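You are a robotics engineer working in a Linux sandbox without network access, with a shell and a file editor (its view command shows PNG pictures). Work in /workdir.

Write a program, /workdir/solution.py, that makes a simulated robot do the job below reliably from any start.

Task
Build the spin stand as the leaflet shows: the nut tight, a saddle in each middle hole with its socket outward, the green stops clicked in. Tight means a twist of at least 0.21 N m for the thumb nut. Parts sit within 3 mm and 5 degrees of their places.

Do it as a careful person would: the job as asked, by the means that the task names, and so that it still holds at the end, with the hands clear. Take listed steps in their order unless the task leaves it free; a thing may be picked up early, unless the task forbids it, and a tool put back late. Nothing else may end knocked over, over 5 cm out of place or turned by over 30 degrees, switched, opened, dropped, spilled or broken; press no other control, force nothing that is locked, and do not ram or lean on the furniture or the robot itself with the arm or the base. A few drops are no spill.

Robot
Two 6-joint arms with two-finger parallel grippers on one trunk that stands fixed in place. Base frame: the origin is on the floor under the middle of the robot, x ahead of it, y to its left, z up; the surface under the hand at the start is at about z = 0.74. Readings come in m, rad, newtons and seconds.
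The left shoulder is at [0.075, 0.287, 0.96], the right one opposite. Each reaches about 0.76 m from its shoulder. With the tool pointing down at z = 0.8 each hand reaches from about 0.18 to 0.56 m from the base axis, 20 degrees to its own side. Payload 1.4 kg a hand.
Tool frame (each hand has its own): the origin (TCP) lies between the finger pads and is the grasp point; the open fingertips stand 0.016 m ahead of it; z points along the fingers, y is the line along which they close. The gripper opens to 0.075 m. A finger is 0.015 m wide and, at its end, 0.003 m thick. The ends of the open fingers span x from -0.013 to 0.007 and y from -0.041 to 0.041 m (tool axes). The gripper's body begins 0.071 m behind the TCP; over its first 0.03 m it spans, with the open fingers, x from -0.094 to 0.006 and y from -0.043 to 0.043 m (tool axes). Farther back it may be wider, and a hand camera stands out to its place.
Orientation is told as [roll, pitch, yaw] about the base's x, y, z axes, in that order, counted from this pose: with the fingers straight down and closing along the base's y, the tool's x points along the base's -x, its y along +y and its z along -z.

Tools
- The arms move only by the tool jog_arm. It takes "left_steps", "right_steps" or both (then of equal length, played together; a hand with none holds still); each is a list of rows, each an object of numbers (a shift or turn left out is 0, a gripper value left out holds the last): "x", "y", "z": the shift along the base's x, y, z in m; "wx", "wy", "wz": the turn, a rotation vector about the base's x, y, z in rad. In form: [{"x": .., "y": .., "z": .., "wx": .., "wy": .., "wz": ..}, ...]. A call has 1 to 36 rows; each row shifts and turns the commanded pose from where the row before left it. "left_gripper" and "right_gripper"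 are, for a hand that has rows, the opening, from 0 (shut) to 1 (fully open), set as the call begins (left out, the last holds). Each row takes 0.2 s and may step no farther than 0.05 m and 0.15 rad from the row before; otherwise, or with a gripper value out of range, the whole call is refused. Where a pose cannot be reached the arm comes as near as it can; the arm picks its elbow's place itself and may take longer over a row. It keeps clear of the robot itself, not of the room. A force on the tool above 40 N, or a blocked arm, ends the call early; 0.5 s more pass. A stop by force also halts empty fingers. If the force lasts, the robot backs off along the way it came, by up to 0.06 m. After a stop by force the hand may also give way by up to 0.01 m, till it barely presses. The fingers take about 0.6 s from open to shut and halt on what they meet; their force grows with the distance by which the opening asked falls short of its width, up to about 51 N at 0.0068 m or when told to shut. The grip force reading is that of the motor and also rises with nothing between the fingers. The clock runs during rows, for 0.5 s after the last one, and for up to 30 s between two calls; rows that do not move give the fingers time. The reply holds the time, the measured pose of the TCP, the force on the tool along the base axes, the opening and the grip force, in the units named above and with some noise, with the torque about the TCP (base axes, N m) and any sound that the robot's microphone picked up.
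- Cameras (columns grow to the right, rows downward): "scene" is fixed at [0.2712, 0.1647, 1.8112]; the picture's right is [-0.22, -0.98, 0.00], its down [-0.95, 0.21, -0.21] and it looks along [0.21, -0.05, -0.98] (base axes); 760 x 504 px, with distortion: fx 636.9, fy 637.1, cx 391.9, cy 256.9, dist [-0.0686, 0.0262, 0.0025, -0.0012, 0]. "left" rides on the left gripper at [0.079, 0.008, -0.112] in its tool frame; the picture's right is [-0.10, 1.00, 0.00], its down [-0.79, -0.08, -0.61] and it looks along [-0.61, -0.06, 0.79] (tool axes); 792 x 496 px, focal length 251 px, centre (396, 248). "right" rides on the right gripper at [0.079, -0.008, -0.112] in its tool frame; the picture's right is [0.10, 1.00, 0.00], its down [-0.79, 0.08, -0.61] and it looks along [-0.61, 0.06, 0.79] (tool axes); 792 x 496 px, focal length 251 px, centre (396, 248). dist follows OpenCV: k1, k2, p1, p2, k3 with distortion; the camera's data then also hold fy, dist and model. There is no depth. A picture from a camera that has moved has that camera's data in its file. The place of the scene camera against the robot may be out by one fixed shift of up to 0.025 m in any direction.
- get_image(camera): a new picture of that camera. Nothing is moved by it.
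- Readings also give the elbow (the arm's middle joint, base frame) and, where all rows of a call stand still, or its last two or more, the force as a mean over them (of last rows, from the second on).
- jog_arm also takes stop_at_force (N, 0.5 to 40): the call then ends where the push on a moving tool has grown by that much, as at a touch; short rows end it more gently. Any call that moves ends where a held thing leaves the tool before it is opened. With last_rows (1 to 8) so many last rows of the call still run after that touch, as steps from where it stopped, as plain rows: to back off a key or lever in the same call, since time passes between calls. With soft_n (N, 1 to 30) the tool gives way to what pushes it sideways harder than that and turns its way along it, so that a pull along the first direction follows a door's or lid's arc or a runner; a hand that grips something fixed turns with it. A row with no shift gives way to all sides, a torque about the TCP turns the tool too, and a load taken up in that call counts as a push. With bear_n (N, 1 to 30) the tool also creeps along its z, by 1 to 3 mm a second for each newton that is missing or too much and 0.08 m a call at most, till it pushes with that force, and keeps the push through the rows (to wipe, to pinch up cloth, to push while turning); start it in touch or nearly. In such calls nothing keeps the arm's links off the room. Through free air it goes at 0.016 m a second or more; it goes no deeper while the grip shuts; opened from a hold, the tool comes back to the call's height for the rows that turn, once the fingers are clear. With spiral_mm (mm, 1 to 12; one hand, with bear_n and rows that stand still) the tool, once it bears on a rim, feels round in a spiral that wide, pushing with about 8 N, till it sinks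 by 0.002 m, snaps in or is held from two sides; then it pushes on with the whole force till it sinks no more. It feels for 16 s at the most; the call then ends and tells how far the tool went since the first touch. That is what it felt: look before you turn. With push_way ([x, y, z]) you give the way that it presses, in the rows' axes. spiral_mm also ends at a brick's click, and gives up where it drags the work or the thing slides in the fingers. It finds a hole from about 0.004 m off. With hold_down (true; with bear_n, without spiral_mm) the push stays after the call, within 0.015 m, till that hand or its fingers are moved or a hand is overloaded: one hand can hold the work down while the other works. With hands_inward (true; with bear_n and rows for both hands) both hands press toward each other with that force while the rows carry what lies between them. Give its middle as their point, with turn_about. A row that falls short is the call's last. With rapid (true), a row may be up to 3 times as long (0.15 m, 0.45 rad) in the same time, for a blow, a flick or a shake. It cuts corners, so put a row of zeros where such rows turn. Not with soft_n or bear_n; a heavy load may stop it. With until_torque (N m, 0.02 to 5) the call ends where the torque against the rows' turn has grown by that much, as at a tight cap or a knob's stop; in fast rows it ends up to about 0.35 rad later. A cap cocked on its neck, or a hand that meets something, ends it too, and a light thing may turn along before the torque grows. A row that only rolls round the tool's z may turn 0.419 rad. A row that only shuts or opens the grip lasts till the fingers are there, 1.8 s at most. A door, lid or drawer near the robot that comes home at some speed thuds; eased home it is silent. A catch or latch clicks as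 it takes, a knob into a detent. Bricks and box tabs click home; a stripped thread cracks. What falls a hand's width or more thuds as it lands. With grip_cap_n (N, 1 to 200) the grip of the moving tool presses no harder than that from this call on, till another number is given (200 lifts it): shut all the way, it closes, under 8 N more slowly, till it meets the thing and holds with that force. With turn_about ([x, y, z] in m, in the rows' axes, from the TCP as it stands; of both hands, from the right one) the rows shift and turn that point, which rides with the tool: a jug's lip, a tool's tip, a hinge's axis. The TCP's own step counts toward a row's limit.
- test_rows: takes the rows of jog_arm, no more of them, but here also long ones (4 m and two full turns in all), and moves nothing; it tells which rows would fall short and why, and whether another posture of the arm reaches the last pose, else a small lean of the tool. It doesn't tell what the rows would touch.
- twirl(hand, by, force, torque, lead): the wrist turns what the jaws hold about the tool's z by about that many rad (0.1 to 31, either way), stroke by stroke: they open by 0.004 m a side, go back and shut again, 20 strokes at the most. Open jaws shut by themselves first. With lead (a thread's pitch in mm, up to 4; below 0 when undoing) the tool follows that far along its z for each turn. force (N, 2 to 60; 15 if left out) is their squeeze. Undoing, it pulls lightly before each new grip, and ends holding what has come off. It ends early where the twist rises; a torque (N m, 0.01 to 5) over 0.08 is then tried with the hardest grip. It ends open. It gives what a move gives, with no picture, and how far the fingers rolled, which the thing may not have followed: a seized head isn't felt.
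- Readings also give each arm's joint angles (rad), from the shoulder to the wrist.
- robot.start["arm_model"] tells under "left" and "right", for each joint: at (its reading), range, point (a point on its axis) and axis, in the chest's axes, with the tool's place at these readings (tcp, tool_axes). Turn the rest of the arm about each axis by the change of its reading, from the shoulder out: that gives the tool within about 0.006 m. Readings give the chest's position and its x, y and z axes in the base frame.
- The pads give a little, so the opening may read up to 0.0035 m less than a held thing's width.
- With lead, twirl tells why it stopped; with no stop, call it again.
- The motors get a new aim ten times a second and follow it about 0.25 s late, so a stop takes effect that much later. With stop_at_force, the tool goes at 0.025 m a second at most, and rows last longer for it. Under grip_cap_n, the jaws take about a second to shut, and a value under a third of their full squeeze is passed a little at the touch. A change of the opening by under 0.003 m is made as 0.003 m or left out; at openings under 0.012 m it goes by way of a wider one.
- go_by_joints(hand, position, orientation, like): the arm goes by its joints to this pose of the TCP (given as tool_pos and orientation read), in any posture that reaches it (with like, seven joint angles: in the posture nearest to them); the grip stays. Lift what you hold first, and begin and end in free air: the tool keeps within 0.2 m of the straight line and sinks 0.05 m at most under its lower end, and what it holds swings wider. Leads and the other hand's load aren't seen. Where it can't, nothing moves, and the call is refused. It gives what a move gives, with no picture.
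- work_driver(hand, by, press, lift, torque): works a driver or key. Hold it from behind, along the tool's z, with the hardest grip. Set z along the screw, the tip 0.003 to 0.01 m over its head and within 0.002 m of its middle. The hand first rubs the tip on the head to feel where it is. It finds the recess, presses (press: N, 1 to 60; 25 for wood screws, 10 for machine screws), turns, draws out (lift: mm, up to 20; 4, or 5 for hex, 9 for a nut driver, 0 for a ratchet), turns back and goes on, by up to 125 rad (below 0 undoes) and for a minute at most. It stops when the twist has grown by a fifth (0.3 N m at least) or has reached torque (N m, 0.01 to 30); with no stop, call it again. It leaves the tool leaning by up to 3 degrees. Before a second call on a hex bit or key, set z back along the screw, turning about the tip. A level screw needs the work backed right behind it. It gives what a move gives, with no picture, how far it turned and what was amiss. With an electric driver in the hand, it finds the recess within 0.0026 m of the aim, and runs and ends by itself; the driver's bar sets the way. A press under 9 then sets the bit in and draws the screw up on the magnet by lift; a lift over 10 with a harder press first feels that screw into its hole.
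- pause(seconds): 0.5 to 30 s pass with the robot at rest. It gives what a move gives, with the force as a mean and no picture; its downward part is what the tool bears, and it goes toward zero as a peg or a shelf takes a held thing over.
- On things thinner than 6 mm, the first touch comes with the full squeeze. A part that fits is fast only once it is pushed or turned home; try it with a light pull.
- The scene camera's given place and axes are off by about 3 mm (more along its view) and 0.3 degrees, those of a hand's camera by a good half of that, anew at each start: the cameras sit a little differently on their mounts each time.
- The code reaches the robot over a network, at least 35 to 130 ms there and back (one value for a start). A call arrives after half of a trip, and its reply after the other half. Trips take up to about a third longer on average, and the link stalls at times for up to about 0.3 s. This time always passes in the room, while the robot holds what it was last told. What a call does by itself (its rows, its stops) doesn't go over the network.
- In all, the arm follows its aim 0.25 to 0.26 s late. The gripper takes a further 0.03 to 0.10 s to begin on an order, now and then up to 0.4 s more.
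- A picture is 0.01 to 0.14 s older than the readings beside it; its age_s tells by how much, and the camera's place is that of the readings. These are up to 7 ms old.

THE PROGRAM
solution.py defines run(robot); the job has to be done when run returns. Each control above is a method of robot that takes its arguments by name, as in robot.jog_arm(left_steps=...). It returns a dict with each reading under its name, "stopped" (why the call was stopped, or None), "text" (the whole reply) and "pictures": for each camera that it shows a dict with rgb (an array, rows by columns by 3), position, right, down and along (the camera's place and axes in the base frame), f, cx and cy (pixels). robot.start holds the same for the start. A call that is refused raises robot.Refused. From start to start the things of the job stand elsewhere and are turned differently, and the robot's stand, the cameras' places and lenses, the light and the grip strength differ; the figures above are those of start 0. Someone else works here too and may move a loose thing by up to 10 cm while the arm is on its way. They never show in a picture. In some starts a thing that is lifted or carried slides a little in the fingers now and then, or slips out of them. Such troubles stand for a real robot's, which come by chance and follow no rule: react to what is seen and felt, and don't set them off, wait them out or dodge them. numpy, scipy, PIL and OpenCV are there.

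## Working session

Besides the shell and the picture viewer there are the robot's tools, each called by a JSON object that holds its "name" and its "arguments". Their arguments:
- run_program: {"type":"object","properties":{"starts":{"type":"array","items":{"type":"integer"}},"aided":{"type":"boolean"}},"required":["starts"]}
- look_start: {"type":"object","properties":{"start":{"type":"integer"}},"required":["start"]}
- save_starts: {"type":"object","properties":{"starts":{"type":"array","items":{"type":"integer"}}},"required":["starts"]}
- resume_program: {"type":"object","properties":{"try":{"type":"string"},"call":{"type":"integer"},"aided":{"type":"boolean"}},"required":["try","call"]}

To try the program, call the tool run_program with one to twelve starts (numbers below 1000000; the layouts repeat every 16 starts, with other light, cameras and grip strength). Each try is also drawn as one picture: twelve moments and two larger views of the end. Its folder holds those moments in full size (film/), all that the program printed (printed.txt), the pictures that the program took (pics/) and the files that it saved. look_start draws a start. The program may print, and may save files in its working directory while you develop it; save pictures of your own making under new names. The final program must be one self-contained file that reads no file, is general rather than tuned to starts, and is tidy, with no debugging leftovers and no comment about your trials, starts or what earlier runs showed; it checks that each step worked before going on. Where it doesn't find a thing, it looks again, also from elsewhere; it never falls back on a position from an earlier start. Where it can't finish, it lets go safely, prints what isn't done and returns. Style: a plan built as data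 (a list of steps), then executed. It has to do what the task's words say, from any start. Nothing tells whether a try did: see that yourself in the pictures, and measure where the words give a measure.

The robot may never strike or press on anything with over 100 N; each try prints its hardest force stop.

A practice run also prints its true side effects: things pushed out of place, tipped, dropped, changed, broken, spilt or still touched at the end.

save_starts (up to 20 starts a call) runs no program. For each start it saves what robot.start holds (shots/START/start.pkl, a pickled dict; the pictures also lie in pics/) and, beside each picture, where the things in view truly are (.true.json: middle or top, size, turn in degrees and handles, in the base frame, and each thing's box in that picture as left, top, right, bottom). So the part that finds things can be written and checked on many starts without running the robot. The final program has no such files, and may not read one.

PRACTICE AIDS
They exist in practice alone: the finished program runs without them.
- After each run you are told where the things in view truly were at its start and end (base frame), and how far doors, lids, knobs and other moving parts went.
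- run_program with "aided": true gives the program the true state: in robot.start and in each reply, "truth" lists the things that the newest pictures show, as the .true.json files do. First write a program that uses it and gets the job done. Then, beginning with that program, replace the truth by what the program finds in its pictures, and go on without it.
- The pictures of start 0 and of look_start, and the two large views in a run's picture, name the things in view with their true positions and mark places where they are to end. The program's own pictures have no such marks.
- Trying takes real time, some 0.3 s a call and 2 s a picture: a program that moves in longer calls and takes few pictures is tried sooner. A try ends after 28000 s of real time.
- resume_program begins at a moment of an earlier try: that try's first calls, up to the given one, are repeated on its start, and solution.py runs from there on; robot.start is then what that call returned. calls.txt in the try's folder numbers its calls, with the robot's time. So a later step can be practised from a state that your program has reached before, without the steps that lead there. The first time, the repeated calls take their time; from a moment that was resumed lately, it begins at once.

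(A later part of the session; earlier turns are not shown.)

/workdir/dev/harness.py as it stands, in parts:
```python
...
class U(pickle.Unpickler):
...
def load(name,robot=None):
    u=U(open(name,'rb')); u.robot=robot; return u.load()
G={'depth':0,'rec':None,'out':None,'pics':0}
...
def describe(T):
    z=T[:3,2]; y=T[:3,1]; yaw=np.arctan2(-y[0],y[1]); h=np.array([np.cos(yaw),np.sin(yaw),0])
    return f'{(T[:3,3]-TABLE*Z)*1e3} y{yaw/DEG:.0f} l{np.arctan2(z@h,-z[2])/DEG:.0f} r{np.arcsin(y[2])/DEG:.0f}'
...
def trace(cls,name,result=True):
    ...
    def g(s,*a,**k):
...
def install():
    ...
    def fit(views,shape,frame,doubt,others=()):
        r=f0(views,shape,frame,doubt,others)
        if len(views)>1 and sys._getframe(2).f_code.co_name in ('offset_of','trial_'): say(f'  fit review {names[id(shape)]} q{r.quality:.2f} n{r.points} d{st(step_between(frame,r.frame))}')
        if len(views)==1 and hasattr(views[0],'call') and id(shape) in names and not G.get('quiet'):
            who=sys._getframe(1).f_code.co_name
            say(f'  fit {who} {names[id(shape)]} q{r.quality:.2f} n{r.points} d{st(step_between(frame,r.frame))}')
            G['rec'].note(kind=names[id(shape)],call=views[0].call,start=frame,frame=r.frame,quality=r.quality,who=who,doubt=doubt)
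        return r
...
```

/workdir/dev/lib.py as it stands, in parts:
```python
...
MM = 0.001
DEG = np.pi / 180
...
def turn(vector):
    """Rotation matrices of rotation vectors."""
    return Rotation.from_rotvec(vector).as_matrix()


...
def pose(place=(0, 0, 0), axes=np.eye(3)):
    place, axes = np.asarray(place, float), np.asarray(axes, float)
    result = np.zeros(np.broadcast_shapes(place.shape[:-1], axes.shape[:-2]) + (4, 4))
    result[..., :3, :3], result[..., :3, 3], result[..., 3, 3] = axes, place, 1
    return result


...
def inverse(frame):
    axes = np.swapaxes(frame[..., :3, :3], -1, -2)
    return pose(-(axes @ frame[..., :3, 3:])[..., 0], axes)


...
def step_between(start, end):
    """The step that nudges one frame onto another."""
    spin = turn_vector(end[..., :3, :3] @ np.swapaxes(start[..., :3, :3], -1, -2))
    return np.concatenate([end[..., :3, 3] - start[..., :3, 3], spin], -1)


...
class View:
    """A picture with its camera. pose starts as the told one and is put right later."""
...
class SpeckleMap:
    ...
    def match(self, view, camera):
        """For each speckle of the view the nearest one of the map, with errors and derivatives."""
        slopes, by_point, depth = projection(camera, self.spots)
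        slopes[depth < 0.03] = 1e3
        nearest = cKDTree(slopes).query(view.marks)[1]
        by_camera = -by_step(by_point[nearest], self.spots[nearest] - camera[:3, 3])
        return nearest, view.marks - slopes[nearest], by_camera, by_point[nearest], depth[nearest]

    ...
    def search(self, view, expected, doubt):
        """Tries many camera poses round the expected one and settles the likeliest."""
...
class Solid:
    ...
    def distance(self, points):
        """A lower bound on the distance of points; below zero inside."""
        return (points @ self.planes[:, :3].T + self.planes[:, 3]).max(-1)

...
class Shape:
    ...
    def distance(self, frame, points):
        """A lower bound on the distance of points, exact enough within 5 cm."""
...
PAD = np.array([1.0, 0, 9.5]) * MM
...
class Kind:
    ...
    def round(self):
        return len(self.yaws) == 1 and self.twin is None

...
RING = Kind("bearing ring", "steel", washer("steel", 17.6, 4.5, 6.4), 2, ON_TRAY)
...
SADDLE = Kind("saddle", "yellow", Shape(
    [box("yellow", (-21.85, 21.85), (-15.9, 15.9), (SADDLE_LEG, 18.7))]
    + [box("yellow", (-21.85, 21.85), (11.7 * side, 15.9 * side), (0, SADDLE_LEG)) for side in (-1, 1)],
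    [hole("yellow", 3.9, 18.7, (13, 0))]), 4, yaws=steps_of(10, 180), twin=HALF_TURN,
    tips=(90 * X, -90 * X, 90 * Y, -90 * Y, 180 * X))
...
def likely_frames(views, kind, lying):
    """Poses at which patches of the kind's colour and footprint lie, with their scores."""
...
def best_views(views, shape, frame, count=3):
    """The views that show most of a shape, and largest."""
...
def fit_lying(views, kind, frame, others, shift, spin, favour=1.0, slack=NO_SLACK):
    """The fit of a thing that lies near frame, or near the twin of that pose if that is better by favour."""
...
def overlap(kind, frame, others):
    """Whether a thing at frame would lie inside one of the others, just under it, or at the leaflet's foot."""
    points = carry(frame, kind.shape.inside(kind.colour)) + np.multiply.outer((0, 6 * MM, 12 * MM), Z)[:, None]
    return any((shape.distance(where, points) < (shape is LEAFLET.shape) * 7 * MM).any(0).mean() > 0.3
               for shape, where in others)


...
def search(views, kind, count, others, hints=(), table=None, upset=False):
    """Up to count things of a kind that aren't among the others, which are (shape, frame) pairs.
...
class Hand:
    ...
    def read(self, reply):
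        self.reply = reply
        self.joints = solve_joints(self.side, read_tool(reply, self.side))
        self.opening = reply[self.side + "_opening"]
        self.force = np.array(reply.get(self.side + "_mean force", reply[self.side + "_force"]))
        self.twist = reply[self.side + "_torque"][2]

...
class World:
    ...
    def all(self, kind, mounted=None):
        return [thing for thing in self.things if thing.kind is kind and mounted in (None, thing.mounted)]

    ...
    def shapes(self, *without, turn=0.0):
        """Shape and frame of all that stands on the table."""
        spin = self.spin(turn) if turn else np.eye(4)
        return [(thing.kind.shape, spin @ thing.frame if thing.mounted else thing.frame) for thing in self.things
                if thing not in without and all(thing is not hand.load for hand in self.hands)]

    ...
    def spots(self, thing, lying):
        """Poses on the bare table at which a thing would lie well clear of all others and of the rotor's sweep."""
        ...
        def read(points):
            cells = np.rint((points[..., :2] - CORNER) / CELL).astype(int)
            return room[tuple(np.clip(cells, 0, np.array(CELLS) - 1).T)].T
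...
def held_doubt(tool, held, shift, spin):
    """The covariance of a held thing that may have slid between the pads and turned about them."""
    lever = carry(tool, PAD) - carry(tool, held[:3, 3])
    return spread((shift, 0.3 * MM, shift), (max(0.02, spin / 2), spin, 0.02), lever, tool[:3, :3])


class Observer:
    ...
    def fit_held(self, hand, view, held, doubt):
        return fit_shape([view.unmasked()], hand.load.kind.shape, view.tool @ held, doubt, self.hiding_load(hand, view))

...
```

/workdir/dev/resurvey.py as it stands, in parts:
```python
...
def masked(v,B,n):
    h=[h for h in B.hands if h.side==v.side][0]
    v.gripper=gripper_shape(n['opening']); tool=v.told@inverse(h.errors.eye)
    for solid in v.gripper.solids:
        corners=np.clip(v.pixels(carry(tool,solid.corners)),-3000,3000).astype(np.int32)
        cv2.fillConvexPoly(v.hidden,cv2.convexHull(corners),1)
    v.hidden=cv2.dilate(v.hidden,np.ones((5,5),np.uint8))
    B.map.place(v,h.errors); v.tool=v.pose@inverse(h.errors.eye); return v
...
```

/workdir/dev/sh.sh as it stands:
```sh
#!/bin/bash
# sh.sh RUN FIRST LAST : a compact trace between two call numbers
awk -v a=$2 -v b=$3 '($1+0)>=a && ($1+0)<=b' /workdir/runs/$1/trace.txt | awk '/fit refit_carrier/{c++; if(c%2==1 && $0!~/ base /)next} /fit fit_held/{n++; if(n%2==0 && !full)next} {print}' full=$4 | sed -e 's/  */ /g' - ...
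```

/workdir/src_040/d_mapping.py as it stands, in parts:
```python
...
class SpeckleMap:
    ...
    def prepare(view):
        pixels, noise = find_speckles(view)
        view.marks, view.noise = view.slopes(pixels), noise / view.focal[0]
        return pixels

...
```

```bash
cd /workdir; cat dev/plansim.py | head -70; cat dev/resurvey.py; sed -n 80,140p dev/harness.py
```

```text
from tools import *
class FakeHand(Hand):
    def __init__(s,side,eye):
        s.side=side; s.outward=1 if side=='left' else -1; s.errors=ArmErrors(side,eye); s.load=s.held=s.width=None; s.busy=False; s.setbacks=[]; s.opening=0.075
        s.aim=s.joints=s.errors.joints(pose((0.2,0.5*s.outward,0.98),tool_axes(0.6*s.outward)))
KN={'yellow saddle':SADDLE,'green stop peg':PEG,**{k.name:k for k in PARTS}}
def world(start):
    st=pickle.load(open(f'/workdir/shots/{start%16}/start.pkl','rb'))
    H=[FakeHand(h,inverse(read_tool(st,h))@View(st['pictures'][h]).told) for h in ('left','right')]
    W=World(H); T=truth(start)
    disc=[t for t in T if t['name']=='clamp disc'][0]['centre']
    b=np.array([disc[0]-0.095, disc[1]+0.195,TABLE])
    W.things=[Thing(BASE,pose(b)),Thing(JIG,pose(b)),Thing(LEAFLET,pose(b+(0.25,0,0)))]
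    W.table=box(None,(200,850),(-520,600),(0,2000))
    for t in T:
        k=KN[t['name']]; F=flat_pose((0,0,0),t['yaw']*DEG)
        if k is PEG: F=F@k.poses[0]
        if k in (SILVER_ARM,BLACK_ARM): F=F@pose(axes=turn(Y*0))
        F[:3,3]+=np.array(t['centre'])-carry(F,k.shape.middle); W.things.append(Thing(k,F))
    return W
def describe(T):
    z=T[:3,2]; head=T[:3,0]; y=T[:3,1]; yaw=np.arctan2(-y[0],y[1]); h=np.array([np.cos(yaw),np.sin(yaw),0])
    return f'y{yaw/DEG:.0f} l{np.arctan2(z@h,-z[2])/DEG:.0f} r{np.arcsin(y[2])/DEG:.0f}'
SEATS=[LOWER_RING_SEAT,CAGE_SEAT,UPPER_RING_SEAT,HUB_SEAT,SILVER_SEAT,BLACK_SEAT,DISC_SEAT,NUT_SEAT]+[SADDLE_SEAT]*4+[PEG_SEAT]*4
if __name__=='__main__':
  for start in map(int,sys.argv[1:]):
    W=world(start); out=[]; T0=time.process_time()
    for seat in (SADDLE_SEAT,PEG_SEAT):
        while (m:=W.early_move(seat)):
            h,t=m.hand,m.thing; spots,costs=m.spots; h.load,h.held,h.width=t,m.held,m.width
            i,gap=W.choose_frame(h,spots,ON_TABLE,costs); h.load=None; old=t.middle; t.frame=spots[i]; t.detours+=3
            out.append(f'E:{t.kind.name[:3]}{m.cost:.1f}')
    for seat in SEATS:
        for attempt in range(8):
            try: m=W.next_move(seat)
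            except Trouble: m=None; break
            h,t=m.hand,m.thing
            if h is None:
                try: t.frame=plan_drag(W,t)[2][-1]; out.append('DRAG')
                except Exception: m=None; break
            elif m.turn:
                out.append(f'T{m.turn/DEG:.0f}'+('' if next(W.rotor_grips(W.hands,m.turn),None) else '!!')); W.turn_rotor(m.turn)
            elif m.spots:
                spots,costs=m.spots; h.load,h.held,h.width=t,m.held,m.width
                i,gap=W.choose_frame(h,spots,ON_TABLE,costs); h.load=None; old=t.middle; t.frame=spots[i]; t.detours+=3
                out.append(f'A:{t.kind.name[:3]}{m.cost:.1f}')
            else: break
        frames=np.array([c.frame@p for c,p in W.free_seats(seat)])
        if m is None or m.turn or m.spots:
            t=W.all(seat.kind,False)[0]; out.append(f'{seat.kind.name}: NONE {t.place.round(3)}'); t.frame=frames[0]; t.mounted=True; continue
        h.load,h.held,h.width=t,m.held,m.width
        i,gap=W.choose_frame(h,frames,seat); h.load=None; t.frame=frames[i]; t.mounted=True
        T=frames[i]@inverse(m.held)
        out.append(f'{seat.kind.name[:3]}{m.cost:.1f}'+(f'[{describe(m.tool)}>{describe(T)} rm{h.room(m.tool):.2f},{h.room(T):.2f}]' if m.cost>5 or seat is PEG_SEAT else '')+(f'g{gap*1e3:.0f}' if gap else ''))
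        if seat is NUT_SEAT:
            a,b,c=W.plan_screwing(); out.append(f'screw{len(c)*4}')
    print(start,W.axis[:2].round(2),f'{time.process_time()-T0:.0f}s',' '.join(out),flush=True)
"""resurvey.py RUN n : redo the survey after trouble n from its logged pictures"""
import sys; sys.path.insert(0,'/workdir/dev')
from harness import *
import harness,ov,time
def masked(v,B,n):
    h=[h for h in B.hands if h.side==v.side][0]
    v.gripper=gripper_shape(n['opening']); tool=v.told@inverse(h.errors.eye)
    for solid in v.gripper.solids:
        corners=np.clip(v.pixels(carry(tool,solid.corners)),-3000,3000).astype(np.int32)
        cv2.fillConvexPoly(v.hidden,cv2.convexHull(corners),1)
    v.hidden=cv2.dilate(v.hidden,np.ones((5,5),np.uint8))
    B.map.place(v,h.errors); v.tool=v.pose@inverse(h.errors.eye); return v
def survey_views(run,n):
    B=load(f'/workdir/runs/{run}/state_t{n}.pkl'); E=load(f'/workdir/runs/{run}/state_survey{n}.pkl')
    V,N,F=ov.views(run); calls=[c for c in V if B.call<c<=E.call]
    s=[c for c in calls if V[c][2]['camera']=='scene'][-1]
    sv=View(picture(run,V[s])); E.map.prepare(sv); sv.pose=E.scene_pose
    views=[sv]+[masked(View(picture(run,V[c]),N[c]['side']),E,N[c]) for c in calls if c>s and c in N]
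    for h in B.hands: h.setbacks=[]; h.load=None; h.busy=False
    B.surveys+=1
    return B,[v for v in views if v.side is None or v.hits]
if __name__=='__main__':
    class R: n=0
    run,n=sys.argv[1:3]
    B,views=survey_views(run,n)
    G['rec']=R; G['out']=sys.stdout; install()
    b0=[brief(t)+'*'*t.mounted for t in B.world.things]; t=time.time()
    B.review_stand(views); B.find_loose_things(views)
    b1=[brief(t)+'*'*t.mounted for t in B.world.things]; print('mounted before',[b for b in b0 if '*' in b]); print('after',[b for b in b1 if '*' in b],time.time()-t)
    s0=lib.search
    def search(views,kind,count,others,*a):
        r=s0(views,kind,count,others,*a); say('search',kind.name,count,*[f'{brief(Thing(kind,f.frame))} q{f.quality:.2f}' for f in r]); return r
    lib.search=search
QUIET=('hiding_load','replanning','fill','travel','fit_mounted','look','in_front','fit_held','refit_held','refit_carrier','refit_lying','park','scene','find_loose_things')
def begin(robot,resume=None):
    rec=Rec(robot); G['rec']=rec; G['out']=open('trace.txt','w'); install()
    if resume: B=load(f'/workdir/runs/{resume[0]}/state_{resume[1]}.pkl',rec); rec.n=B.call
    else: B=Builder(rec)
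    return B
def checkpoint(B,name):
    B.call=G['rec'].n; save(B,f'state_{name}.pkl'); say(f'=== state {name} at call {B.call} cpu {time.process_time():.0f}')
class Enough(BaseException): pass
def drive(B,first=0,last=99,troubles=99):
    """The plan with checkpoints; the first round begins at step first."""
    S={'first':first,'n':0}
    m0=Builder.mount
    def mount(s,seat): m0(s,seat); checkpoint(s,f'm{len(s.world.rotor)}')
    Builder.mount=mount
    def wrap_step(i,name,skill):
        def f(b,*a):
            if i<S['first']: return
            S['first']=0
            if i>last: raise Enough
            n=G['rec'].n; say('=== step',i,name)
            try: getattr(b,skill.__name__)(*a)
            except Exception as e:
                if not isinstance(e,Trouble): say('ERROR',traceback.format_exc()[-900:])
                S['n']+=1; checkpoint(b,f't{S["n"]}')
                if S['n']>=troubles: print('stop at trouble',e); raise Enough
                raise
            if G['rec'].n>n and skill.__name__ in ('survey','make_room','tighten'): checkpoint(b,f'{skill.__name__}{S["n"]}')
        return f
    try: carry_out(B,[(name,wrap_step(i,name,skill),*a) for i,(name,skill,*a) in enumerate(PLAN)])
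    except Enough: pass
def guarded(B,f):
    try: f()
    except Exception: say(traceback.format_exc()[-700:] if not isinstance(sys.exc_info()[1],Trouble) else ''); print(traceback.format_exc()[-200:]); checkpoint(B,'error')
```

```bash
cd /workdir; cat > dev/sv.py <<'E'
"""views of a survey in a run of the final file"""
import sys,glob,json,os; sys.path.insert(0,'/workdir/dev')
from harness import *
import cv2
from resurvey import masked
def pics(run): return sorted([f for f in glob.glob(f'/workdir/runs/{run}/pics/*.png') if not os.path.basename(f).startswith('000')],key=lambda p:int(os.path.basename(p).split('_')[0]))
def data(f):
    d=json.load(open(f[:-4]+'.json')); d['rgb']=cv2.imread(f)[...,::-1].copy(); return d
def num(f): return int(os.path.basename(f).split('_')[0])
def side(f): return f.rsplit('_',1)[1][:-4]
def hand_view(B,run,n,opening):
    f=[f for f in pics(run) if num(f)==n][0]
    return masked(View(data(f),side(f)),B,{'opening':opening})
def survey(B,run,n):
    F=[f for f in pics(run) if num(f)>=n][:11]; assert side(F[0])=='scene',F[0]
    sv=View(data(F[0])); B.map.prepare(sv); sv.pose=B.scene_pose
    V=[masked(View(data(f),side(f)),B,{'opening':(0.075,0.035)[i%5%2]}) for i,f in enumerate(F[1:])]
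    return [sv]+[v for v in V if v.hits]
class R0: n=0
def verbose(): G['rec']=R0; G['out']=sys.stdout; install(); G['quiet']=1
E
cat > tmp/t3.py <<'E'
import sys; sys.path.insert(0,'/workdir/dev')
from sv import *
run='041_start102'; B=load(f'/workdir/runs/{run}r/state_survey0.pkl'); W=B.world
for n in (num(pics(run)[0]),590,613):
    V=survey(B,run,n); print(n,len(V))
    others=W.shapes(*W.all(SADDLE))
    for s,f in sorted(likely_frames(V,SADDLE,np.eye(4)),key=lambda g:-g[0])[:9]:
        ch=best_views(V,SADDLE.shape,f,4); fit=fit_lying(ch,SADDLE,f,others,3*MM,0.17); fit2=fit_lying(ch,SADDLE,fit.frame,others,1.5*MM,0.09)
        print(' ',round(s,2),f[:3,3]*1e3,overlap(SADDLE,f,others),round(W.table.distance(f[:3,3])*1e3),round(fit2.quality,2))
print(B.map.spots[:,0].min())
E
python3 tmp/t3.py; cat src/d_mapping.py | sed -n 1,181p
```

```text
3 11
  0.87 [522.0000 440.0000 740.0000] False -211 0.85
  0.86 [498.0000 358.0000 740.0000] False -241 0.71
  0.83 [472.0000 280.0000 740.0000] False -215 0.79
  0.34 [558.0000 -14.0000 740.0000] True -290 0.12
  0.3 [320.0000 116.0000 740.0000] False -62 0.26
590 11
  0.35 [318.0000 118.0000 740.0000] False -60 0.15
  0.2 [434.0000 176.0000 740.0000] True -177 0.13
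  0.18 [402.0000  40.0000 740.0000] False -144 0.07
  0.17 [392.0000 104.0000 740.0000] True -134 0.09
  0.17 [586.0000 190.0000 740.0000] False -271 0.05
  0.16 [628.0000 222.0000 740.0000] True -231 0.08
  0.12 [454.0000 144.0000 740.0000] True -196 0.11
  0.11 [458.0000 234.0000 740.0000] False -201 0.12
  0.11 [438.0000 252.0000 740.0000] False -181 0.12
613 11
  0.67 [318.0000 118.0000 740.0000] False -60 0.63
  0.24 [400.0000  36.0000 740.0000] False -142 0.12
  0.22 [454.0000 234.0000 740.0000] False -197 0.12
  0.19 [420.0000  50.0000 740.0000] True -162 0.11
  0.18 [678.0000 214.0000 740.0000] False -180 0.13
  0.17 [398.0000 106.0000 740.0000] True -140 0.05
  0.16 [428.0000 130.0000 740.0000] True -170 0.14
  0.14 [640.0000 198.0000 740.0000] True -217 0.1
  0.14 [430.0000 190.0000 740.0000] False -173 0.11
0.25614430091326446
# ---------------------------------------------------------------- where the hands truly are

class ArmErrors:
    """What lies between an arm's readings and its true pose, learnt from its pictures.

    The errors are a shift (3) and a tilt (2) of the shoulder and an offset of each joint (6).
    """
    FIRST = np.array([0.012, 0.012, 0.003, 0.008, 0.025, 0.02, 0.02, 0.02, 0.05, 0.05, 0.05])
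    DRIFT = np.array([0, 0, 0, 0, 0, 0.001, 0.001, 0.0015, 0.003, 0.003, 0.003])

    def __init__(self, side, told_eye):
        self.side, self.told_eye, self.eye = side, told_eye, told_eye
        self.values, self.doubt = np.zeros(11), np.diag(self.FIRST ** 2)
        self.play, self.last_joints = spread(1.5 * MM, 0.006), None

    def stand(self):
        tilt = turn(np.r_[self.values[3:5], 0])
        return pose(SHOULDER[self.side] + self.values[:3] - tilt @ SHOULDER[self.side], tilt)

    def tool(self, joints):
        return self.stand() @ forward(self.side, joints + self.values[5:])

    def joints(self, tool):
        return solve_joints(self.side, inverse(self.stand()) @ tool) - self.values[5:]

    def joints_of(self, view):
        return solve_joints(self.side, view.told @ inverse(self.told_eye))

    def camera(self, joints):
        """The camera's pose and its derivatives by the errors."""
        camera = self.tool(joints) @ self.eye
        by_stand = np.eye(6)
        by_stand[:3, 3:] = -cross_matrix(camera[:3, 3] - SHOULDER[self.side])
        by_joints = jacobian(self.side, joints + self.values[5:], carry(inverse(self.stand()), camera[:3, 3]))
        return camera, np.hstack([by_stand[:, :5], by_joints])

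    def expect(self, joints):
        """The camera's likely pose and its covariance after a move to these readings."""
        way = 0 if self.last_joints is None else length(joints - self.last_joints)
        self.doubt = self.doubt + np.diag(self.DRIFT ** 2) * (min(way, 2) + 0.05)
        self.last_joints = joints
        camera, slope = self.camera(joints)
        return camera, slope @ self.doubt @ slope.T + self.play

    def learn(self, joints, found, firmness):
        """Takes in a camera pose that was found from expect() and evidence of that firmness."""
        start = self.values
        for _ in range(3):
            camera, slope = self.camera(joints)
            expected = slope @ self.doubt @ slope.T + self.play
            gain = self.doubt @ slope.T @ np.linalg.inv(expected)
            self.values = start + gain @ (step_between(camera, found) + slope @ (self.values - start))
        doubt = self.doubt - gain @ (expected - np.linalg.inv(np.linalg.inv(expected) + firmness)) @ gain.T
        self.doubt = (doubt + doubt.T) / 2


class SpeckleMap:
    """The table's speckles in the base frame, on which the pictures are placed."""

    def __init__(self, scene):
        self.spots = scene.on_level(self.prepare(scene))
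        self.blur = 1.5 * MM

    @staticmethod
    def prepare(view):
        pixels, noise = find_speckles(view)
        view.marks, view.noise = view.slopes(pixels), noise / view.focal[0]
        return pixels

    def match(self, view, camera):
        """For each speckle of the view the nearest one of the map, with errors and derivatives."""
        slopes, by_point, depth = projection(camera, self.spots)
        slopes[depth < 0.03] = 1e3
        nearest = cKDTree(slopes).query(view.marks)[1]
        by_camera = -by_step(by_point[nearest], self.spots[nearest] - camera[:3, 3])
        return nearest, view.marks - slopes[nearest], by_camera, by_point[nearest], depth[nearest]

    def settle(self, view, expected, doubt, step, widths):
        """Draws a camera pose onto the map. Gives a score, the pose, its firmness and the hits."""
        prior = np.linalg.inv(doubt)
        for width in widths:
            _, error, slope, _, depth = self.match(view, nudged(expected, step))
            noise = width * np.hypot(view.noise, self.blur / np.maximum(depth, 0.03))
            miss = length(error) / noise
            weight = 1 / (noise * (1 + (miss / 2.5) ** 2)) ** 2
            firmness = np.einsum("n,nia,nib->ab", weight, slope, slope)
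            pull = np.einsum("n,nia,ni->a", weight, slope, error) - prior @ step
            step = step + np.linalg.solve(firmness + prior, pull)
        score = np.exp(-0.25 * miss ** 2).sum() - 0.1 * step @ prior @ step
        return score, nudged(expected, step), firmness, int((miss < 2.5).sum())

    def search(self, view, expected, doubt):
        """Tries many camera poses round the expected one and settles the likeliest."""
        steps = np.random.default_rng(0).multivariate_normal(np.zeros(6), doubt, 3000)
        ground, depth = meet_level(nudged(expected, steps), view.marks[:70])
        away = cKDTree(self.spots).query(ground, distance_upper_bound=0.03)[0]
        scores = np.exp(-0.5 * (away / (0.02 * depth)) ** 2).sum(-1)
        return max((self.settle(view, expected, doubt, step, (3, 2.5, 2, 1.5, 1, 1, 1))
                    for step in steps[np.argsort(-scores)[:20]]), key=lambda result: result[0])

    def place(self, view, errors):
        """Finds a hand picture's true pose and lets the arm's errors learn from it."""
        view.joints = errors.joints_of(view)
        view.pose, doubt = errors.expect(view.joints)
        self.prepare(view)
        view.hits, view.doubt = 0, doubt
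        if len(view.marks) < 4:
            return
        wanted = max(5, 0.4 * len(view.marks))
        result = self.settle(view, view.pose, doubt, np.zeros(6), (6, 4, 2.5, 1.5, 1, 1))
        if result[3] < wanted or np.trace(doubt[3:, 3:]) > 0.02 ** 2:
            result = max(result, self.search(view, view.pose, 1.5 * doubt), key=lambda found: found[0])
        if result[3] >= max(5, 0.15 * len(view.marks)):
            _, view.pose, firmness, view.hits = result
            view.doubt = np.linalg.inv(np.linalg.inv(doubt) + firmness)
            errors.learn(view.joints, view.pose, firmness)

    def adjust(self, views, errors):
        """One step of a joint least-squares fit of the views, the arms' errors and the map."""
        first = {side: 6 * len(views) + 11 * index for index, side in enumerate(errors)}
        size = 6 * len(views) + 11 * len(errors)
        normal = np.diag(np.r_[np.zeros(size), np.full(2 * len(self.spots), 1e3)])
        pull, seen = np.zeros(len(normal)), np.zeros(len(self.spots))

        def add(columns, slope, error):
            np.add.at(normal, (columns[:, :, None], columns[:, None]), np.swapaxes(slope, 1, 2) @ slope)
            np.add.at(pull, columns, np.einsum("nia,ni->na", slope, error))

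        for index, view in enumerate(views):
            own = 6 * index + np.arange(6)
            spot, error, by_camera, by_point, depth = self.match(view, view.pose)
            miss = length(error) / np.hypot(view.noise, self.blur / np.maximum(depth, 0.03))
            weight = (miss < 3) / view.noise / np.sqrt(1 + (miss / 1.5) ** 2)
            view.known = miss < 3
            np.add.at(seen, spot[view.known], 1)
            add(np.c_[np.tile(own, (len(spot), 1)), size + 2 * spot, size + 2 * spot + 1],
                np.concatenate([by_camera, by_point[..., :2]], -1) * weight[:, None, None], error * weight[:, None])
            if view.side:
                camera, slope = errors[view.side].camera(view.joints)
                scale = 1 / np.repeat([0.8 * MM, 0.003], 3)
                add(np.r_[own, first[view.side] + np.arange(11)][None], (np.c_[np.eye(6), -slope] * scale[:, None])[None],
                    (step_between(view.pose, camera) * scale)[None])
            else:
                scale = 1 / np.repeat([15 * MM, 0.006], 3)
                add(own[None], np.diag(scale)[None], (step_between(view.pose, view.told) * scale)[None])
        for side, arm in errors.items():
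            add(first[side] + np.arange(11)[None], np.diag(1 / arm.FIRST)[None], (-arm.values / arm.FIRST)[None])
        change = np.linalg.solve(normal, pull)
        for index, view in enumerate(views):
            view.pose = nudged(view.pose, change[6 * index:6 * index + 6])
        for side, arm in errors.items():
            arm.values = arm.values + change[first[side]:first[side] + 11]
        self.spots[:, :2] += change[size:].reshape(-1, 2)
        return seen

    def add_spots(self, views):
        """Adds the speckles that the hand pictures show and the map lacks."""
        found = [meet_level(view.pose, view.marks[~view.known]) for view in views if view.side]
        points = np.vstack([points[depth < 0.45] for points, depth in found])
        tree, used, new = cKDTree(points), np.zeros(len(points), bool), []
        for point in points:
            group = [index for index in tree.query_ball_point(point, 2.5 * MM) if not used[index]]
            if len(group) > 1:
                used[group] = True
                new.append(points[group].mean(0))
        self.spots = np.vstack([self.spots] + new)

    def refine(self, views, errors):
        """Makes the rough map of the scene camera a fine one, from placed hand pictures."""
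        for blur in (1.5, 1.0, 0.5, 0.3):
            self.blur = blur * MM
            self.adjust(views, errors)
            seen = self.adjust(views, errors)
            self.spots = self.spots[seen >= (1 if blur > 0.5 else 2)]
            if blur > 0.3:
                self.add_spots(views)
        self.blur = 0.25 * MM
        for arm in errors.values():
            arm.play = spread(0.4 * MM, 0.0015)
```

```bash
cd /workdir; sed -n '/^  7[0-9] /,/^  85 /p' runs/041_start109r/trace.txt | grep -n "find_grip\|-> \|take \|set_down" | cut -c1-200 | head; cat > tmp/t4.py <<'E'
import sys; sys.path.insert(0,'/workdir/dev')
from sv import *
run='041_start109'; B=load(f'/workdir/runs/{run}r/state_t1.pkl'); W=B.world
L=B.hands[0]; th=W.all(RING)[0]; L.load=th; L.opening=0.035
print(L.held)
held=L.held.copy()
def tilt(F): return np.arccos(F[2,2])/DEG
for n in (110,114,118,122,128,133,137,148,152):
    v=hand_view(B,run,n,0.035); o=[]
    for sw in (0,0.25,-0.25,0.5,-0.5,0.75,-0.75,0.95,-0.95,1.2,-1.2):
        h=pose(PAD,turn(sw*Y))@pose(-PAD)@held
        f=B.fit_held(L,v,h,held_doubt(v.tool,h,3*MM,0.12))
        s=step_between(held,inverse(v.tool)@f.frame)
        o.append(f'{sw}>{s[4]/DEG:.0f}:{f.quality:.2f}/{f.points}')
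    print(n,describe(v.tool),*o)
E
python3 tmp/t4.py; tail -1 runs/041_start103r/trace.txt | cut -c1-100
```

```text
14:  77      -> [487.0  36.5  40.6] y-140 l-8 r0
17:  79    find_grip left [   0.4   -0.0 -726.0] y-140 l-6 r5
20:  80     -> [  -0.3   -0.0 -725.9] y-140 l-6 r5
22:  81   -> left
23:  81  set_down left bearing ring base@[464 164   0] [   0.0    0.0 -710.0] y-160 l180 r0 0.003 0
[[ 0.7436  0.6349  0.2096 -0.0038]
 [ 0.6252 -0.7714  0.1188 -0.0001]
 [ 0.2371  0.0427 -0.9705  0.0138]
 [ 0.0000  0.0000  0.0000  1.0000]]
110 [464.8933 164.7715 103.5040] y60 l-8 r1 0>5:0.65/131 0.25>6:0.66/130 -0.25>4:0.67/128 0.5>7:0.63/130 -0.5>-43:0.62/130 0.75>29:0.36/115 -0.75>-45:0.62/132 0.95>59:0.23/95 -0.95>-46:0.63/131 1.2>70:0.21/87 -1.2>-60:0.45/121
114 [464.1585 163.1733  91.6349] y60 l-10 r-0 0>3:0.63/123 0.25>13:0.57/117 -0.25>-14:0.68/100 0.5>13:0.59/114 -0.5>-44:0.70/128 0.75>21:0.41/109 -0.75>-44:0.71/128 0.95>44:0.28/92 -0.95>-45:0.67/131 1.2>70:0.20/72 -1.2>-46:0.63/131
118 [463.7414 162.0727  91.1756] y59 l-9 r0 0>2:0.60/119 0.25>12:0.55/117 -0.25>-11:0.62/104 0.5>13:0.56/115 -0.5>-42:0.65/128 0.75>15:0.48/110 -0.75>-45:0.62/131 0.95>39:0.33/90 -0.95>-45:0.64/130 1.2>65:0.20/82 -1.2>-46:0.58/131
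122 [462.1987 164.8355 114.5217] y-90 l-9 r4 0>-0:0.49/128 0.25>10:0.51/124 -0.25>-3:0.50/123 0.5>11:0.47/125 -0.5>-44:0.65/127 0.75>20:0.41/117 -0.75>-47:0.68/129 0.95>44:0.29/104 -0.95>-47:0.63/131 1.2>64:0.24/95 -1.2>-48:0.60/134
128 [464.1883 164.6871 101.7594] y-91 l-11 r6 0>-0:0.54/128 0.25>10:0.52/125 -0.25>-4:0.53/122 0.5>11:0.48/124 -0.5>-44:0.65/128 0.75>24:0.44/117 -0.75>-46:0.64/127 0.95>47:0.34/96 -0.95>-47:0.62/127 1.2>63:0.23/81 -1.2>-48:0.57/132
133 [462.9443 167.0206  89.2675] y-92 l-12 r6 0>1:0.58/116 0.25>11:0.55/113 -0.25>-2:0.58/112 0.5>12:0.51/114 -0.5>-38:0.61/111 0.75>19:0.43/106 -0.75>-45:0.60/130 0.95>43:0.37/90 -0.95>-46:0.57/127 1.2>59:0.26/84 -1.2>-48:0.58/133
137 [462.7459 165.7950  90.7417] y-93 l-13 r7 0>1:0.59/118 0.25>11:0.54/114 -0.25>-6:0.71/87 0.5>12:0.51/113 -0.5>-39:0.56/119 0.75>19:0.43/108 -0.75>-47:0.64/132 0.95>42:0.37/89 -0.95>-47:0.59/132 1.2>50:0.30/87 -1.2>-47:0.54/128
148 [464.5560 161.0332 101.8002] y79 l-11 r6 0>1:0.50/127 0.25>12:0.52/125 -0.25>-4:0.53/123 0.5>14:0.52/125 -0.5>-44:0.62/129 0.75>23:0.41/116 -0.75>-45:0.63/130 0.95>38:0.33/98 -0.95>-46:0.62/131 1.2>63:0.20/84 -1.2>-47:0.62/129
152 [465.6572 158.3520  89.7463] y79 l-13 r6 0>-1:0.55/119 0.25>11:0.55/118 -0.25>-5:0.57/113 0.5>13:0.57/116 -0.5>-45:0.64/128 0.75>22:0.45/103 -0.75>-45:0.64/129 0.95>28:0.48/100 -0.95>-46:0.62/133 1.2>65:0.24/89 -1.2>-47:0.57/129
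 689  DIVERGED /workdir/runs/041_start103/pics/743_right.png scene
```

```bash
cd /workdir; cat > tmp/t5.py <<'E'
import glob,re,collections
tr={'bearing ring':None}
out=collections.defaultdict(list)
for f in sorted(glob.glob('/workdir/runs/0[23][0-9]_start*[0-9]/trace.txt')):
    if int(f.split('/')[3][:3])<27: continue
    L=open(f).read().split('\n')
    for i,l in enumerate(L):
        m=re.match(r'\s*(\d+)\s+slip_on \w+ \[\s*(\S+)\s+(\S+)\s+(\S+)\] y\S+ l\S+ r\S+ (.*?) (base|red hub|silver arm|black arm)@.*?\] \[\s*\S+\s+\S+\s+(\S+)\].* (\S+)$',l)
        if not m: continue
        z=float(m[4]); kind=m[5]; seatz=float(m[7])+740; gap=float(m[8])*1e3; zs=[]; res=None; 
        for j in range(i+1,min(i+60,len(L))):
            k=re.search(r'look .* tool \[\s*\S+\s+\S+\s+(\S+)\]',L[j])
            if k: zs.append(z-5-float(k[1]))
            if re.search(r'-> (True|False)',L[j]): res='True' in L[j]; break
        after=next((x for x in L[j:j+25] if 'TROUBLE' in x or '=== state m' in x),'')
        out[kind,round(seatz)].append((round(zs[-1]) if zs else None,len(zs),res,'T' if 'TROUBLE' in after else '',f.split('/')[3],m[1],gap))
for k,v in out.items():
    print(k,len(v),'felt',sum(x[1]>1 for x in v),'false',sum(x[2] is False for x in v))
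    print('   ',sorted(x[0] for x in v if x[2] and x[0] is not None)[:14],[ (x[0],x[4],x[5]) for x in v if x[2] and x[3]])
E
python3 tmp/t5.py; sh dev/sh.sh 041_start109r 160 182 | cut -c1-170 | tail -42
```

```text
('bearing ring', 30) 30 felt 2 false 0
    [9, 45, 46, 46, 47, 47, 47, 47, 47, 48, 48, 48, 48, 48] [(45, '029_start32', '45'), (46, '029_start46', '70')]
('ball cage', 34) 33 felt 4 false 3
    [40, 41, 41, 41, 42, 42, 42, 42, 42, 42, 43, 43, 43, 43] []
('bearing ring', 40) 31 felt 4 false 1
    [37, 38, 38, 39, 39, 39, 39, 40, 40, 40, 40, 40, 40, 41] [(39, '029_start34', '159'), (38, '029_start38', '106'), (39, '029_start44', '107')]
('red hub', 44) 30 felt 0 false 0
    [32, 38, 38, 38, 38, 38, 38, 38, 38, 38, 38, 38, 38, 38] []
('silver arm', 50) 29 felt 5 false 0
    [14, 17, 17, 17, 17, 17, 17, 17, 17, 18, 18, 18, 18, 18] []
('black arm', 0) 42 felt 12 false 10
    [9, 11, 11, 12, 12, 12, 12, 12, 12, 12, 12, 13, 13, 13] [(11, '029_start44', '267'), (11, '030_start62', '322'), (12, '035_start68', '646')]
('clamp disc', 60) 29 felt 6 false 1
    [7, 7, 8, 9, 10, 10, 10, 10, 10, 11, 11, 11, 11, 11] [(7, '029_start37', '326'), (11, '035_start68', '728')]
('thumb nut', 72) 28 felt 4 false 2
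    [3, 3, 4, 4, 4, 4, 4, 4, 4, 4, 5, 5, 5, 5] []
('saddle', 0) 92 felt 4 false 0
    [6, 6, 6, 6, 6, 6, 7, 7, 7, 7, 7, 7, 7, 8] [(8, '029_start34', '589'), (8, '029_start34', '683'), (8, '029_start46', '537')]
 167 travel.follow l rows16 trail[-2.5 -2.9 -2.9] F[0 0 0] open35.0
 167 align left . [3.9 0.0 12.1] 3
 168 lk 29/39 sd0.46 tool [458.8 159.5 111.4] y8 l23 r-1
 168 H bearing ring q0.65 n113 d[1.3 0.1 -0.3]mm [-0.3 -0.3 -0.1]deg
 168 C base q0.57 n462 d[0.1 -0.0 0.2]mm [-0.0 0.0 -0.0]deg
 169 sink l rows11 trail[2.1 1.9 0.6] F[0 0 0] open35.0
 170 lk 25/34 sd0.44 tool [466.0 167.9 105.0] y12 l25 r0
 170 H bearing ring q0.78 n110 d[2.1 0.4 -0.7]mm [-0.2 -0.7 -0.2]deg
 170 C base q0.59 n453 d[-0.1 -0.2 0.3]mm [-0.0 0.1 0.0]deg
 171 sink l rows10 trail[-0.5 0.3 -0.3] F[0 0 0] open35.0
 172 lk 27/36 sd0.40 tool [462.1 164.0 101.4] y10 l24 r0
 172 H bearing ring q0.74 n112 d[1.1 0.1 -0.2]mm [-0.3 -0.3 -0.1]deg
 172 C base q0.59 n447 d[0.0 -0.0 0.3]mm [-0.0 0.0 0.0]deg
 173 sink l rows10 trail[0.9 -0.0 -0.2] F[0 0 0] open35.0
 174 lk 26/36 sd0.42 tool [463.6 163.8 101.3] y10 l24 r0
 174 H bearing ring q0.69 n113 d[1.2 0.2 -0.2]mm [-0.2 -0.3 -0.1]deg
 174 C base q0.60 n446 d[0.0 -0.0 0.2]mm [-0.0 0.0 -0.0]deg
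 174 -> [462.5 163.7 101.4] y10 l24 r0
 174 slip_on left [462.5 163.7 101.4] y10 l24 r0 bearing ring base@[464 164 0] [0.0 0.0 -710.0] y50 l180 r0 0.005
 175 glide l rows7 trail[0.6 -0.0 -0.1] F[0 0 0] open35.0
 176 glide l rows4 trail[-0.6 0.0 3.2] F[0 0 0] open35.0
 177 (extra jog)
 176 glide l rows5 trail[-0.6 0.0 16.2] F[0 0 0] open35.0
 177 lk 27/35 sd0.38 tool [462.2 163.9 91.5] y10 l24 r0
 177 H bearing ring q0.38 n106 d[5.0 1.0 3.6]mm [0.2 11.0 0.8]deg
 177 C base q0.60 n460 d[-0.1 0.0 0.3]mm [-0.1 0.1 -0.0]deg
 178 slip_on.feel_down l rows2 trail[-0.6 0.0 16.2] F[0 0 0] open35.0
 179 slip_on.feel_down l rows6 trail[3.0 -2.4 34.5] F[0 0 0] open35.0
 180 lk 27/34 sd0.43 tool [465.3 161.6 112.1] y10 l24 r-0
 180 H bearing ring q0.01 n90 d[-0.1 -0.0 -0.2]mm [-0.0 0.1 0.0]deg
 180 H bearing ring q0.87 n51 d[14.2 2.5 14.7]mm [1.7 -2.4 0.3]deg
 180 C base q0.54 n480 d[0.1 0.1 0.5]mm [-0.0 0.1 0.0]deg
 180 -> False
 181 glide l rows9 trail[3.0 -2.4 34.5] F[0 0 0] open35.0
 181 SURPRISE the bearing ring has missed its place
 181 TROUBLE the bearing ring can't be set down as it is held
 181 === state t2 at call 181 cpu 77
 181 === step 0 freeing the hands
 181 free_hands
 181 put_down left arr(681, 4, 4) arr(681,)
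 182 (skipped jog_arm )
 182 (skipped jog_arm )
```

```bash
cd /workdir; grep -n "TROUBLE\|DIVERGED\|plug_in" runs/041_start103r/trace.txt | cut -c1-150 | tail -20
```

```text
443: 175      DIVERGED /workdir/runs/041_start103/pics/205_scene.png left
444: 175      TROUBLE diverged
679: 275    DIVERGED /workdir/runs/041_start103/pics/312_right.png left
680: 275    TROUBLE diverged
817: 686      TROUBLE the black arm is not where it was
830: 689  DIVERGED /workdir/runs/041_start103/pics/743_right.png scene
```

```bash
cd /workdir; pkill -f replay.py; python3 - <<'E'
import sys,glob,cv2,numpy as np,os,json
run='041_start103'
ims=[]
for n in (663,670,679,684):
    f=glob.glob(f'/workdir/runs/{run}/pics/{n}_*.png')[0]
    im=cv2.imread(f); im=cv2.resize(im[170:290,300:470],(680,480),interpolation=cv2.INTER_CUBIC)
    cv2.putText(im,os.path.basename(f)[:3],(4,16),0,0.55,(0,255,255),2); ims.append(im)
    print(n,json.load(open(f[:-4]+'.json'))['position'])
cv2.imwrite('/workdir/tmp/o.png',np.vstack([np.hstack(ims[i:i+2]) for i in range(0,len(ims),2)]))
E
grep -n "" runs/041_start103/calls.txt | sed -n '612,640p' | awk '{printf "%s %s %s | ", $1,$2,$4}'; grep -h -A40 "plug_in" runs/0[23]*_start*[0-9]/trace.txt | grep -B3 -A12 "click.*\|-> False" | grep -c "offset_of"; grep -l "press_home" runs/0[23]*_start*[0-9]/trace.txt
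```

```text
663 [0.4016, -0.0104, 1.0366]
670 [0.4038, -0.0146, 1.0346]
679 [0.4017, -0.0136, 1.0292]
684 [0.401, -0.0149, 1.0516]
612:612 1236.6 jog_arm | 613:613 1236.9 get_image | 614:614 1239.6 jog_arm | 615:615 1239.7 get_image | 616:616 1242.2 jog_arm | 617:617 1242.3 get_image | 618:618 1244.5 jog_arm | 619:619 1246.3 jog_arm | 620:620 1248.2 jog_arm | 621:621 1250.0 jog_arm | 622:622 1251.9 jog_arm | 623:623 1254.8 jog_arm | 624:624 1256.6 jog_arm | 625:625 1258.2 jog_arm | 626:626 1258.4 get_image | 627:627 1260.3 jog_arm | 628:628 1262.1 jog_arm | 629:629 1263.2 jog_arm | 630:630 1264.8 jog_arm | 631:631 1264.9 get_image | 632:632 1266.0 jog_arm | 633:633 1267.7 jog_arm | 634:634 1273.5 jog_arm | 635:635 1273.7 get_image | 636:636 1277.5 jog_arm | 637:637 1277.7 get_image | 638:638 1280.2 jog_arm | 639:639 1280.3 get_image | 640:640 1282.5 jog_arm | 90
runs/030_start55/trace.txt
runs/030_start59/trace.txt
```

View /workdir/tmp/o.png

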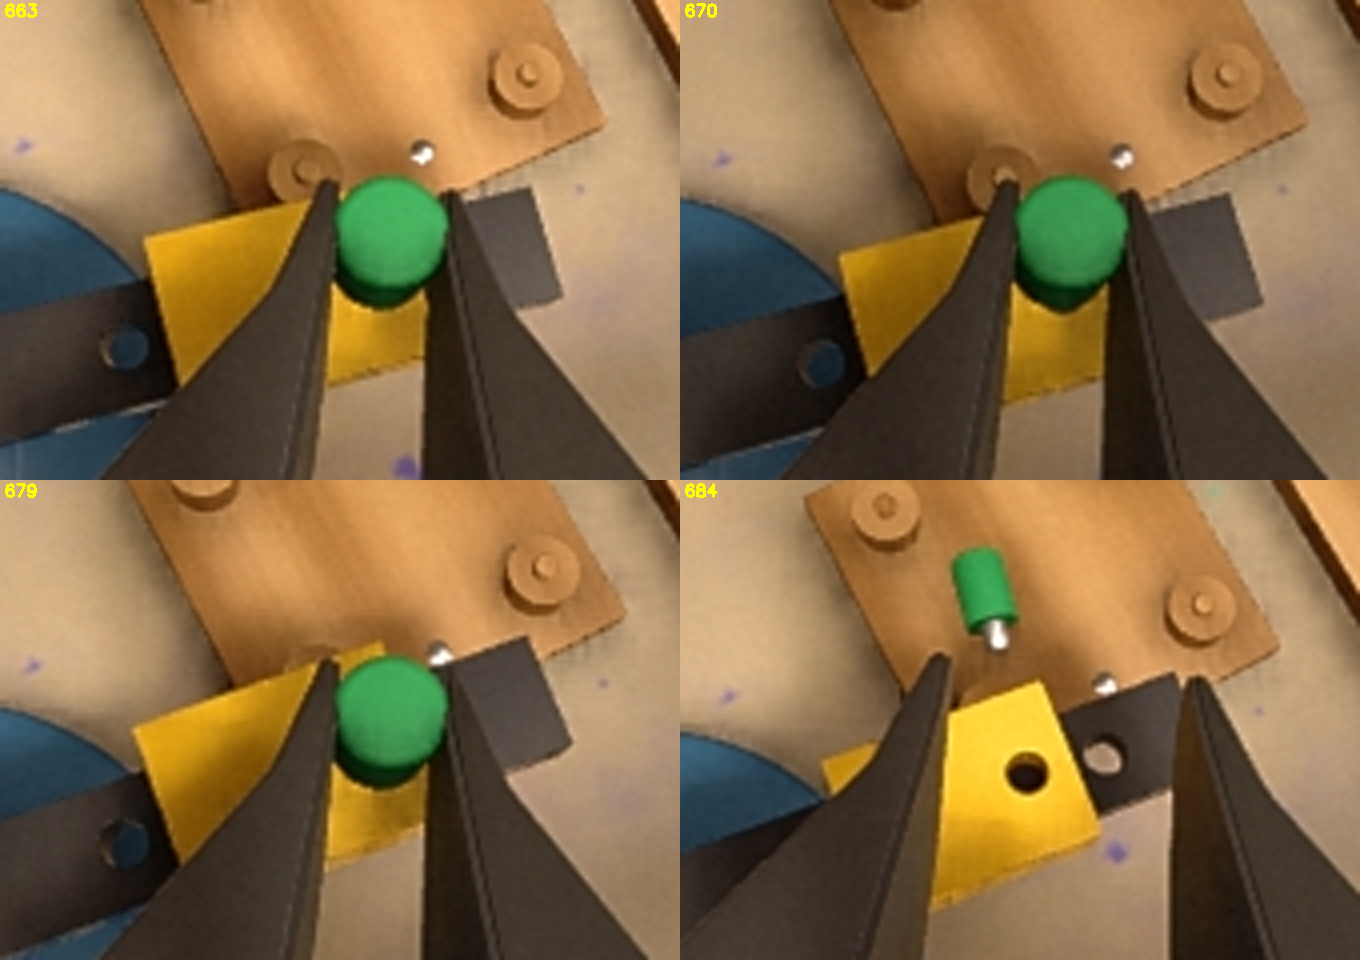

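```bash
cd /workdir; cp -r src src_041; cat > tmp/e1.py <<'E'
import sys; sys.path.insert(0,'/workdir/dev')
from ed import *
import os; os.chdir('/workdir')
print(open('dev/ed.py').read())
E
python3 tmp/e1.py; cat src/a_geometry.py | sed -n 1,106p; sed -n 60,131p src/e_shapes.py
```

```text
def sub(f,a,b,n=1):
    f='/workdir/src/'+f if '/' not in f else f
    s=open(f).read(); assert a in s,(f,a); open(f,'w').write(s.replace(a,b,n))
def between(f,a,b,new):
    f='/workdir/src/'+f if '/' not in f else f
    s=open(f).read(); i=s.index(a); j=s.index(b,i+1) if b else len(s); open(f,'w').write(s[:i]+new+s[j:])

"""Builds the spin stand of the leaflet with two soft arms and their hand cameras.

The arms' readings are some degrees off, so every hand picture is placed on a map of the
table's speckles. Parts are found by fitting models of their edges, also while they are held.
"""
import collections
import contextlib
import copy
import itertools
from dataclasses import dataclass, replace

import cv2
import numpy as np
from scipy.spatial import ConvexHull, cKDTree
from scipy.spatial.transform import Rotation

MM = 0.001
DEG = np.pi / 180
TABLE = 0.74
X, Y, Z = np.eye(3)


class Trouble(Exception):
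    """A step did not work."""


class Surprise(Trouble):
    """A thing is in sight, but doesn't lie as a plan took it to."""


# ---------------------------------------------------------------- poses (4 x 4 matrices)

def turn(vector):
    """Rotation matrices of rotation vectors."""
    return Rotation.from_rotvec(vector).as_matrix()


def turn_vector(matrix):
    return Rotation.from_matrix(matrix).as_rotvec()


def pose(place=(0, 0, 0), axes=np.eye(3)):
    place, axes = np.asarray(place, float), np.asarray(axes, float)
    result = np.zeros(np.broadcast_shapes(place.shape[:-1], axes.shape[:-2]) + (4, 4))
    result[..., :3, :3], result[..., :3, 3], result[..., 3, 3] = axes, place, 1
    return result


def flat_pose(place, yaw):
    return pose(place, turn(np.multiply.outer(yaw, Z)))


def inverse(frame):
    axes = np.swapaxes(frame[..., :3, :3], -1, -2)
    return pose(-(axes @ frame[..., :3, 3:])[..., 0], axes)


def carry(frame, points):
    """Points given in a frame, told in its parent's axes."""
    return np.asarray(points) @ np.swapaxes(frame[..., :3, :3], -1, -2) + (
        frame[:3, 3] if frame.ndim == 2 else frame[..., None, :3, 3])


def nudged(frame, step):
    """The frame shifted by step[:3] and turned about its origin by step[3:], in outer axes."""
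    step = np.asarray(step, float)
    return pose(frame[..., :3, 3] + step[..., :3], turn(step[..., 3:]) @ frame[..., :3, :3])


def shifted(frame, shift):
    return pose(frame[..., :3, 3] + shift, frame[..., :3, :3])


def step_between(start, end):
    """The step that nudges one frame onto another."""
    spin = turn_vector(end[..., :3, :3] @ np.swapaxes(start[..., :3, :3], -1, -2))
    return np.concatenate([end[..., :3, 3] - start[..., :3, 3], spin], -1)


def cross_matrix(vector):
    return np.cross(np.eye(3), np.asarray(vector)[..., None, :])


def length(vector):
    return np.linalg.norm(vector, axis=-1)


def unit(vector):
    return vector / np.maximum(length(vector), 1e-12)[..., None]


def wrap(angle, period=2 * np.pi):
    return (angle + period / 2) % period - period / 2


def yaw_of(frame):
    return np.arctan2(-frame[..., 0, 1], frame[..., 1, 1])


def spread(shift, spin, lever=(0, 0, 0), axes=np.eye(3)):
    """Covariance of a step from standard deviations along axes; it turns about the lever's end."""
    root = np.kron(np.eye(2), axes) * np.r_[np.broadcast_to(shift, 3), np.broadcast_to(spin, 3)]
    root[:3] += cross_matrix(lever) @ root[3:]
    return root @ root.T



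def hole(colour, radius, height, middle=(0, 0), facing=Z):
    """The rim of a hole in a level face, as edges."""
    rim = circle(radius, height, 24, middle)
    after = np.roll(rim, -1, 0)
    return colour, np.stack([rim, after, np.tile(facing, (24, 1)), unit(rim.mean(0) - (rim + after) / 2)], 1)


def in_pieces(edges):
    """The edges cut into pieces of 6 mm at most."""
    counts = np.ceil(length(edges[:, 1] - edges[:, 0]) / (6 * MM)).astype(int)
    pieces = np.repeat(edges, counts, 0)
    span = (pieces[:, 1] - pieces[:, 0]) / np.repeat(counts, counts)[:, None]
    pieces[:, 0] += span * np.concatenate([np.arange(count) for count in counts])[:, None]
    pieces[:, 1] = pieces[:, 0] + span
    return pieces


class Shape:
    """Solids and holes. A part's origin is the middle of its underside, with z up."""

    def __init__(self, solids, holes=()):
        self.solids = solids
        groups = [(solid.colour, self.free_edges(solid)) for solid in solids if solid.colour] + list(holes)
        self.edges = np.vstack([edges for _, edges in groups] or [np.zeros((0, 4, 3))])
        self.ranges = np.array([COLOURS[colour] for colour, edges in groups for _ in edges])
        self.corners = np.vstack([solid.corners for solid in solids])
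        self.middle = (self.corners.min(0) + self.corners.max(0)) / 2
        self.radius = length(self.corners - self.middle).max()

    def free_edges(self, solid):
        """The edges of a solid, without those where it joins another."""
        edges = in_pieces(solid.edges)
        first, second = edges[:, 2], edges[:, 3]
        cosine = (first * second).sum(-1, keepdims=True)
        free = np.ones(len(edges), bool)
        for face, side in ((first, second), (second, first)):
            probes = edges[:, :2].mean(1) + 0.1 * MM * face - 0.4 * MM * unit(side - cosine * face)
            for other in self.solids:
                free &= (other is solid) | (other.distance(probes) > 0)
        return edges[free]

    def with_edges(self, chosen):
        """The same shape, to be fitted by some of its edges alone."""
        part = copy.copy(self)
        part.edges, part.ranges = self.edges[chosen], self.ranges[chosen]
        return part

    def inside(self, colour):
        """Points well inside the solids of a colour."""
        return np.vstack([0.35 * solid.middle + 0.65 * solid.corners for solid in self.solids if solid.colour == colour])

    def distance(self, frame, points):
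        """A lower bound on the distance of points, exact enough within 5 cm."""
        local = carry(inverse(frame), points)
        result = np.maximum(self.corners.min(0) - local, local - self.corners.max(0)).max(-1)
        near = result < 0.05
        if near.any():
            result[near] = np.min([solid.distance(local[near]) for solid in self.solids], 0)
        return result

    def blocks(self, frame, eye, points):
        eye, points = carry(inverse(frame), eye), carry(inverse(frame), points)
        rays, result = unit(points - eye), np.zeros(len(points), bool)
        for solid in self.solids:
            way = solid.middle - eye
            near = ~result & (way @ way - (rays @ way) ** 2 < solid.radius ** 2)
            if near.any():
                result[near] = solid.blocks(eye, points[near])
        return result
```

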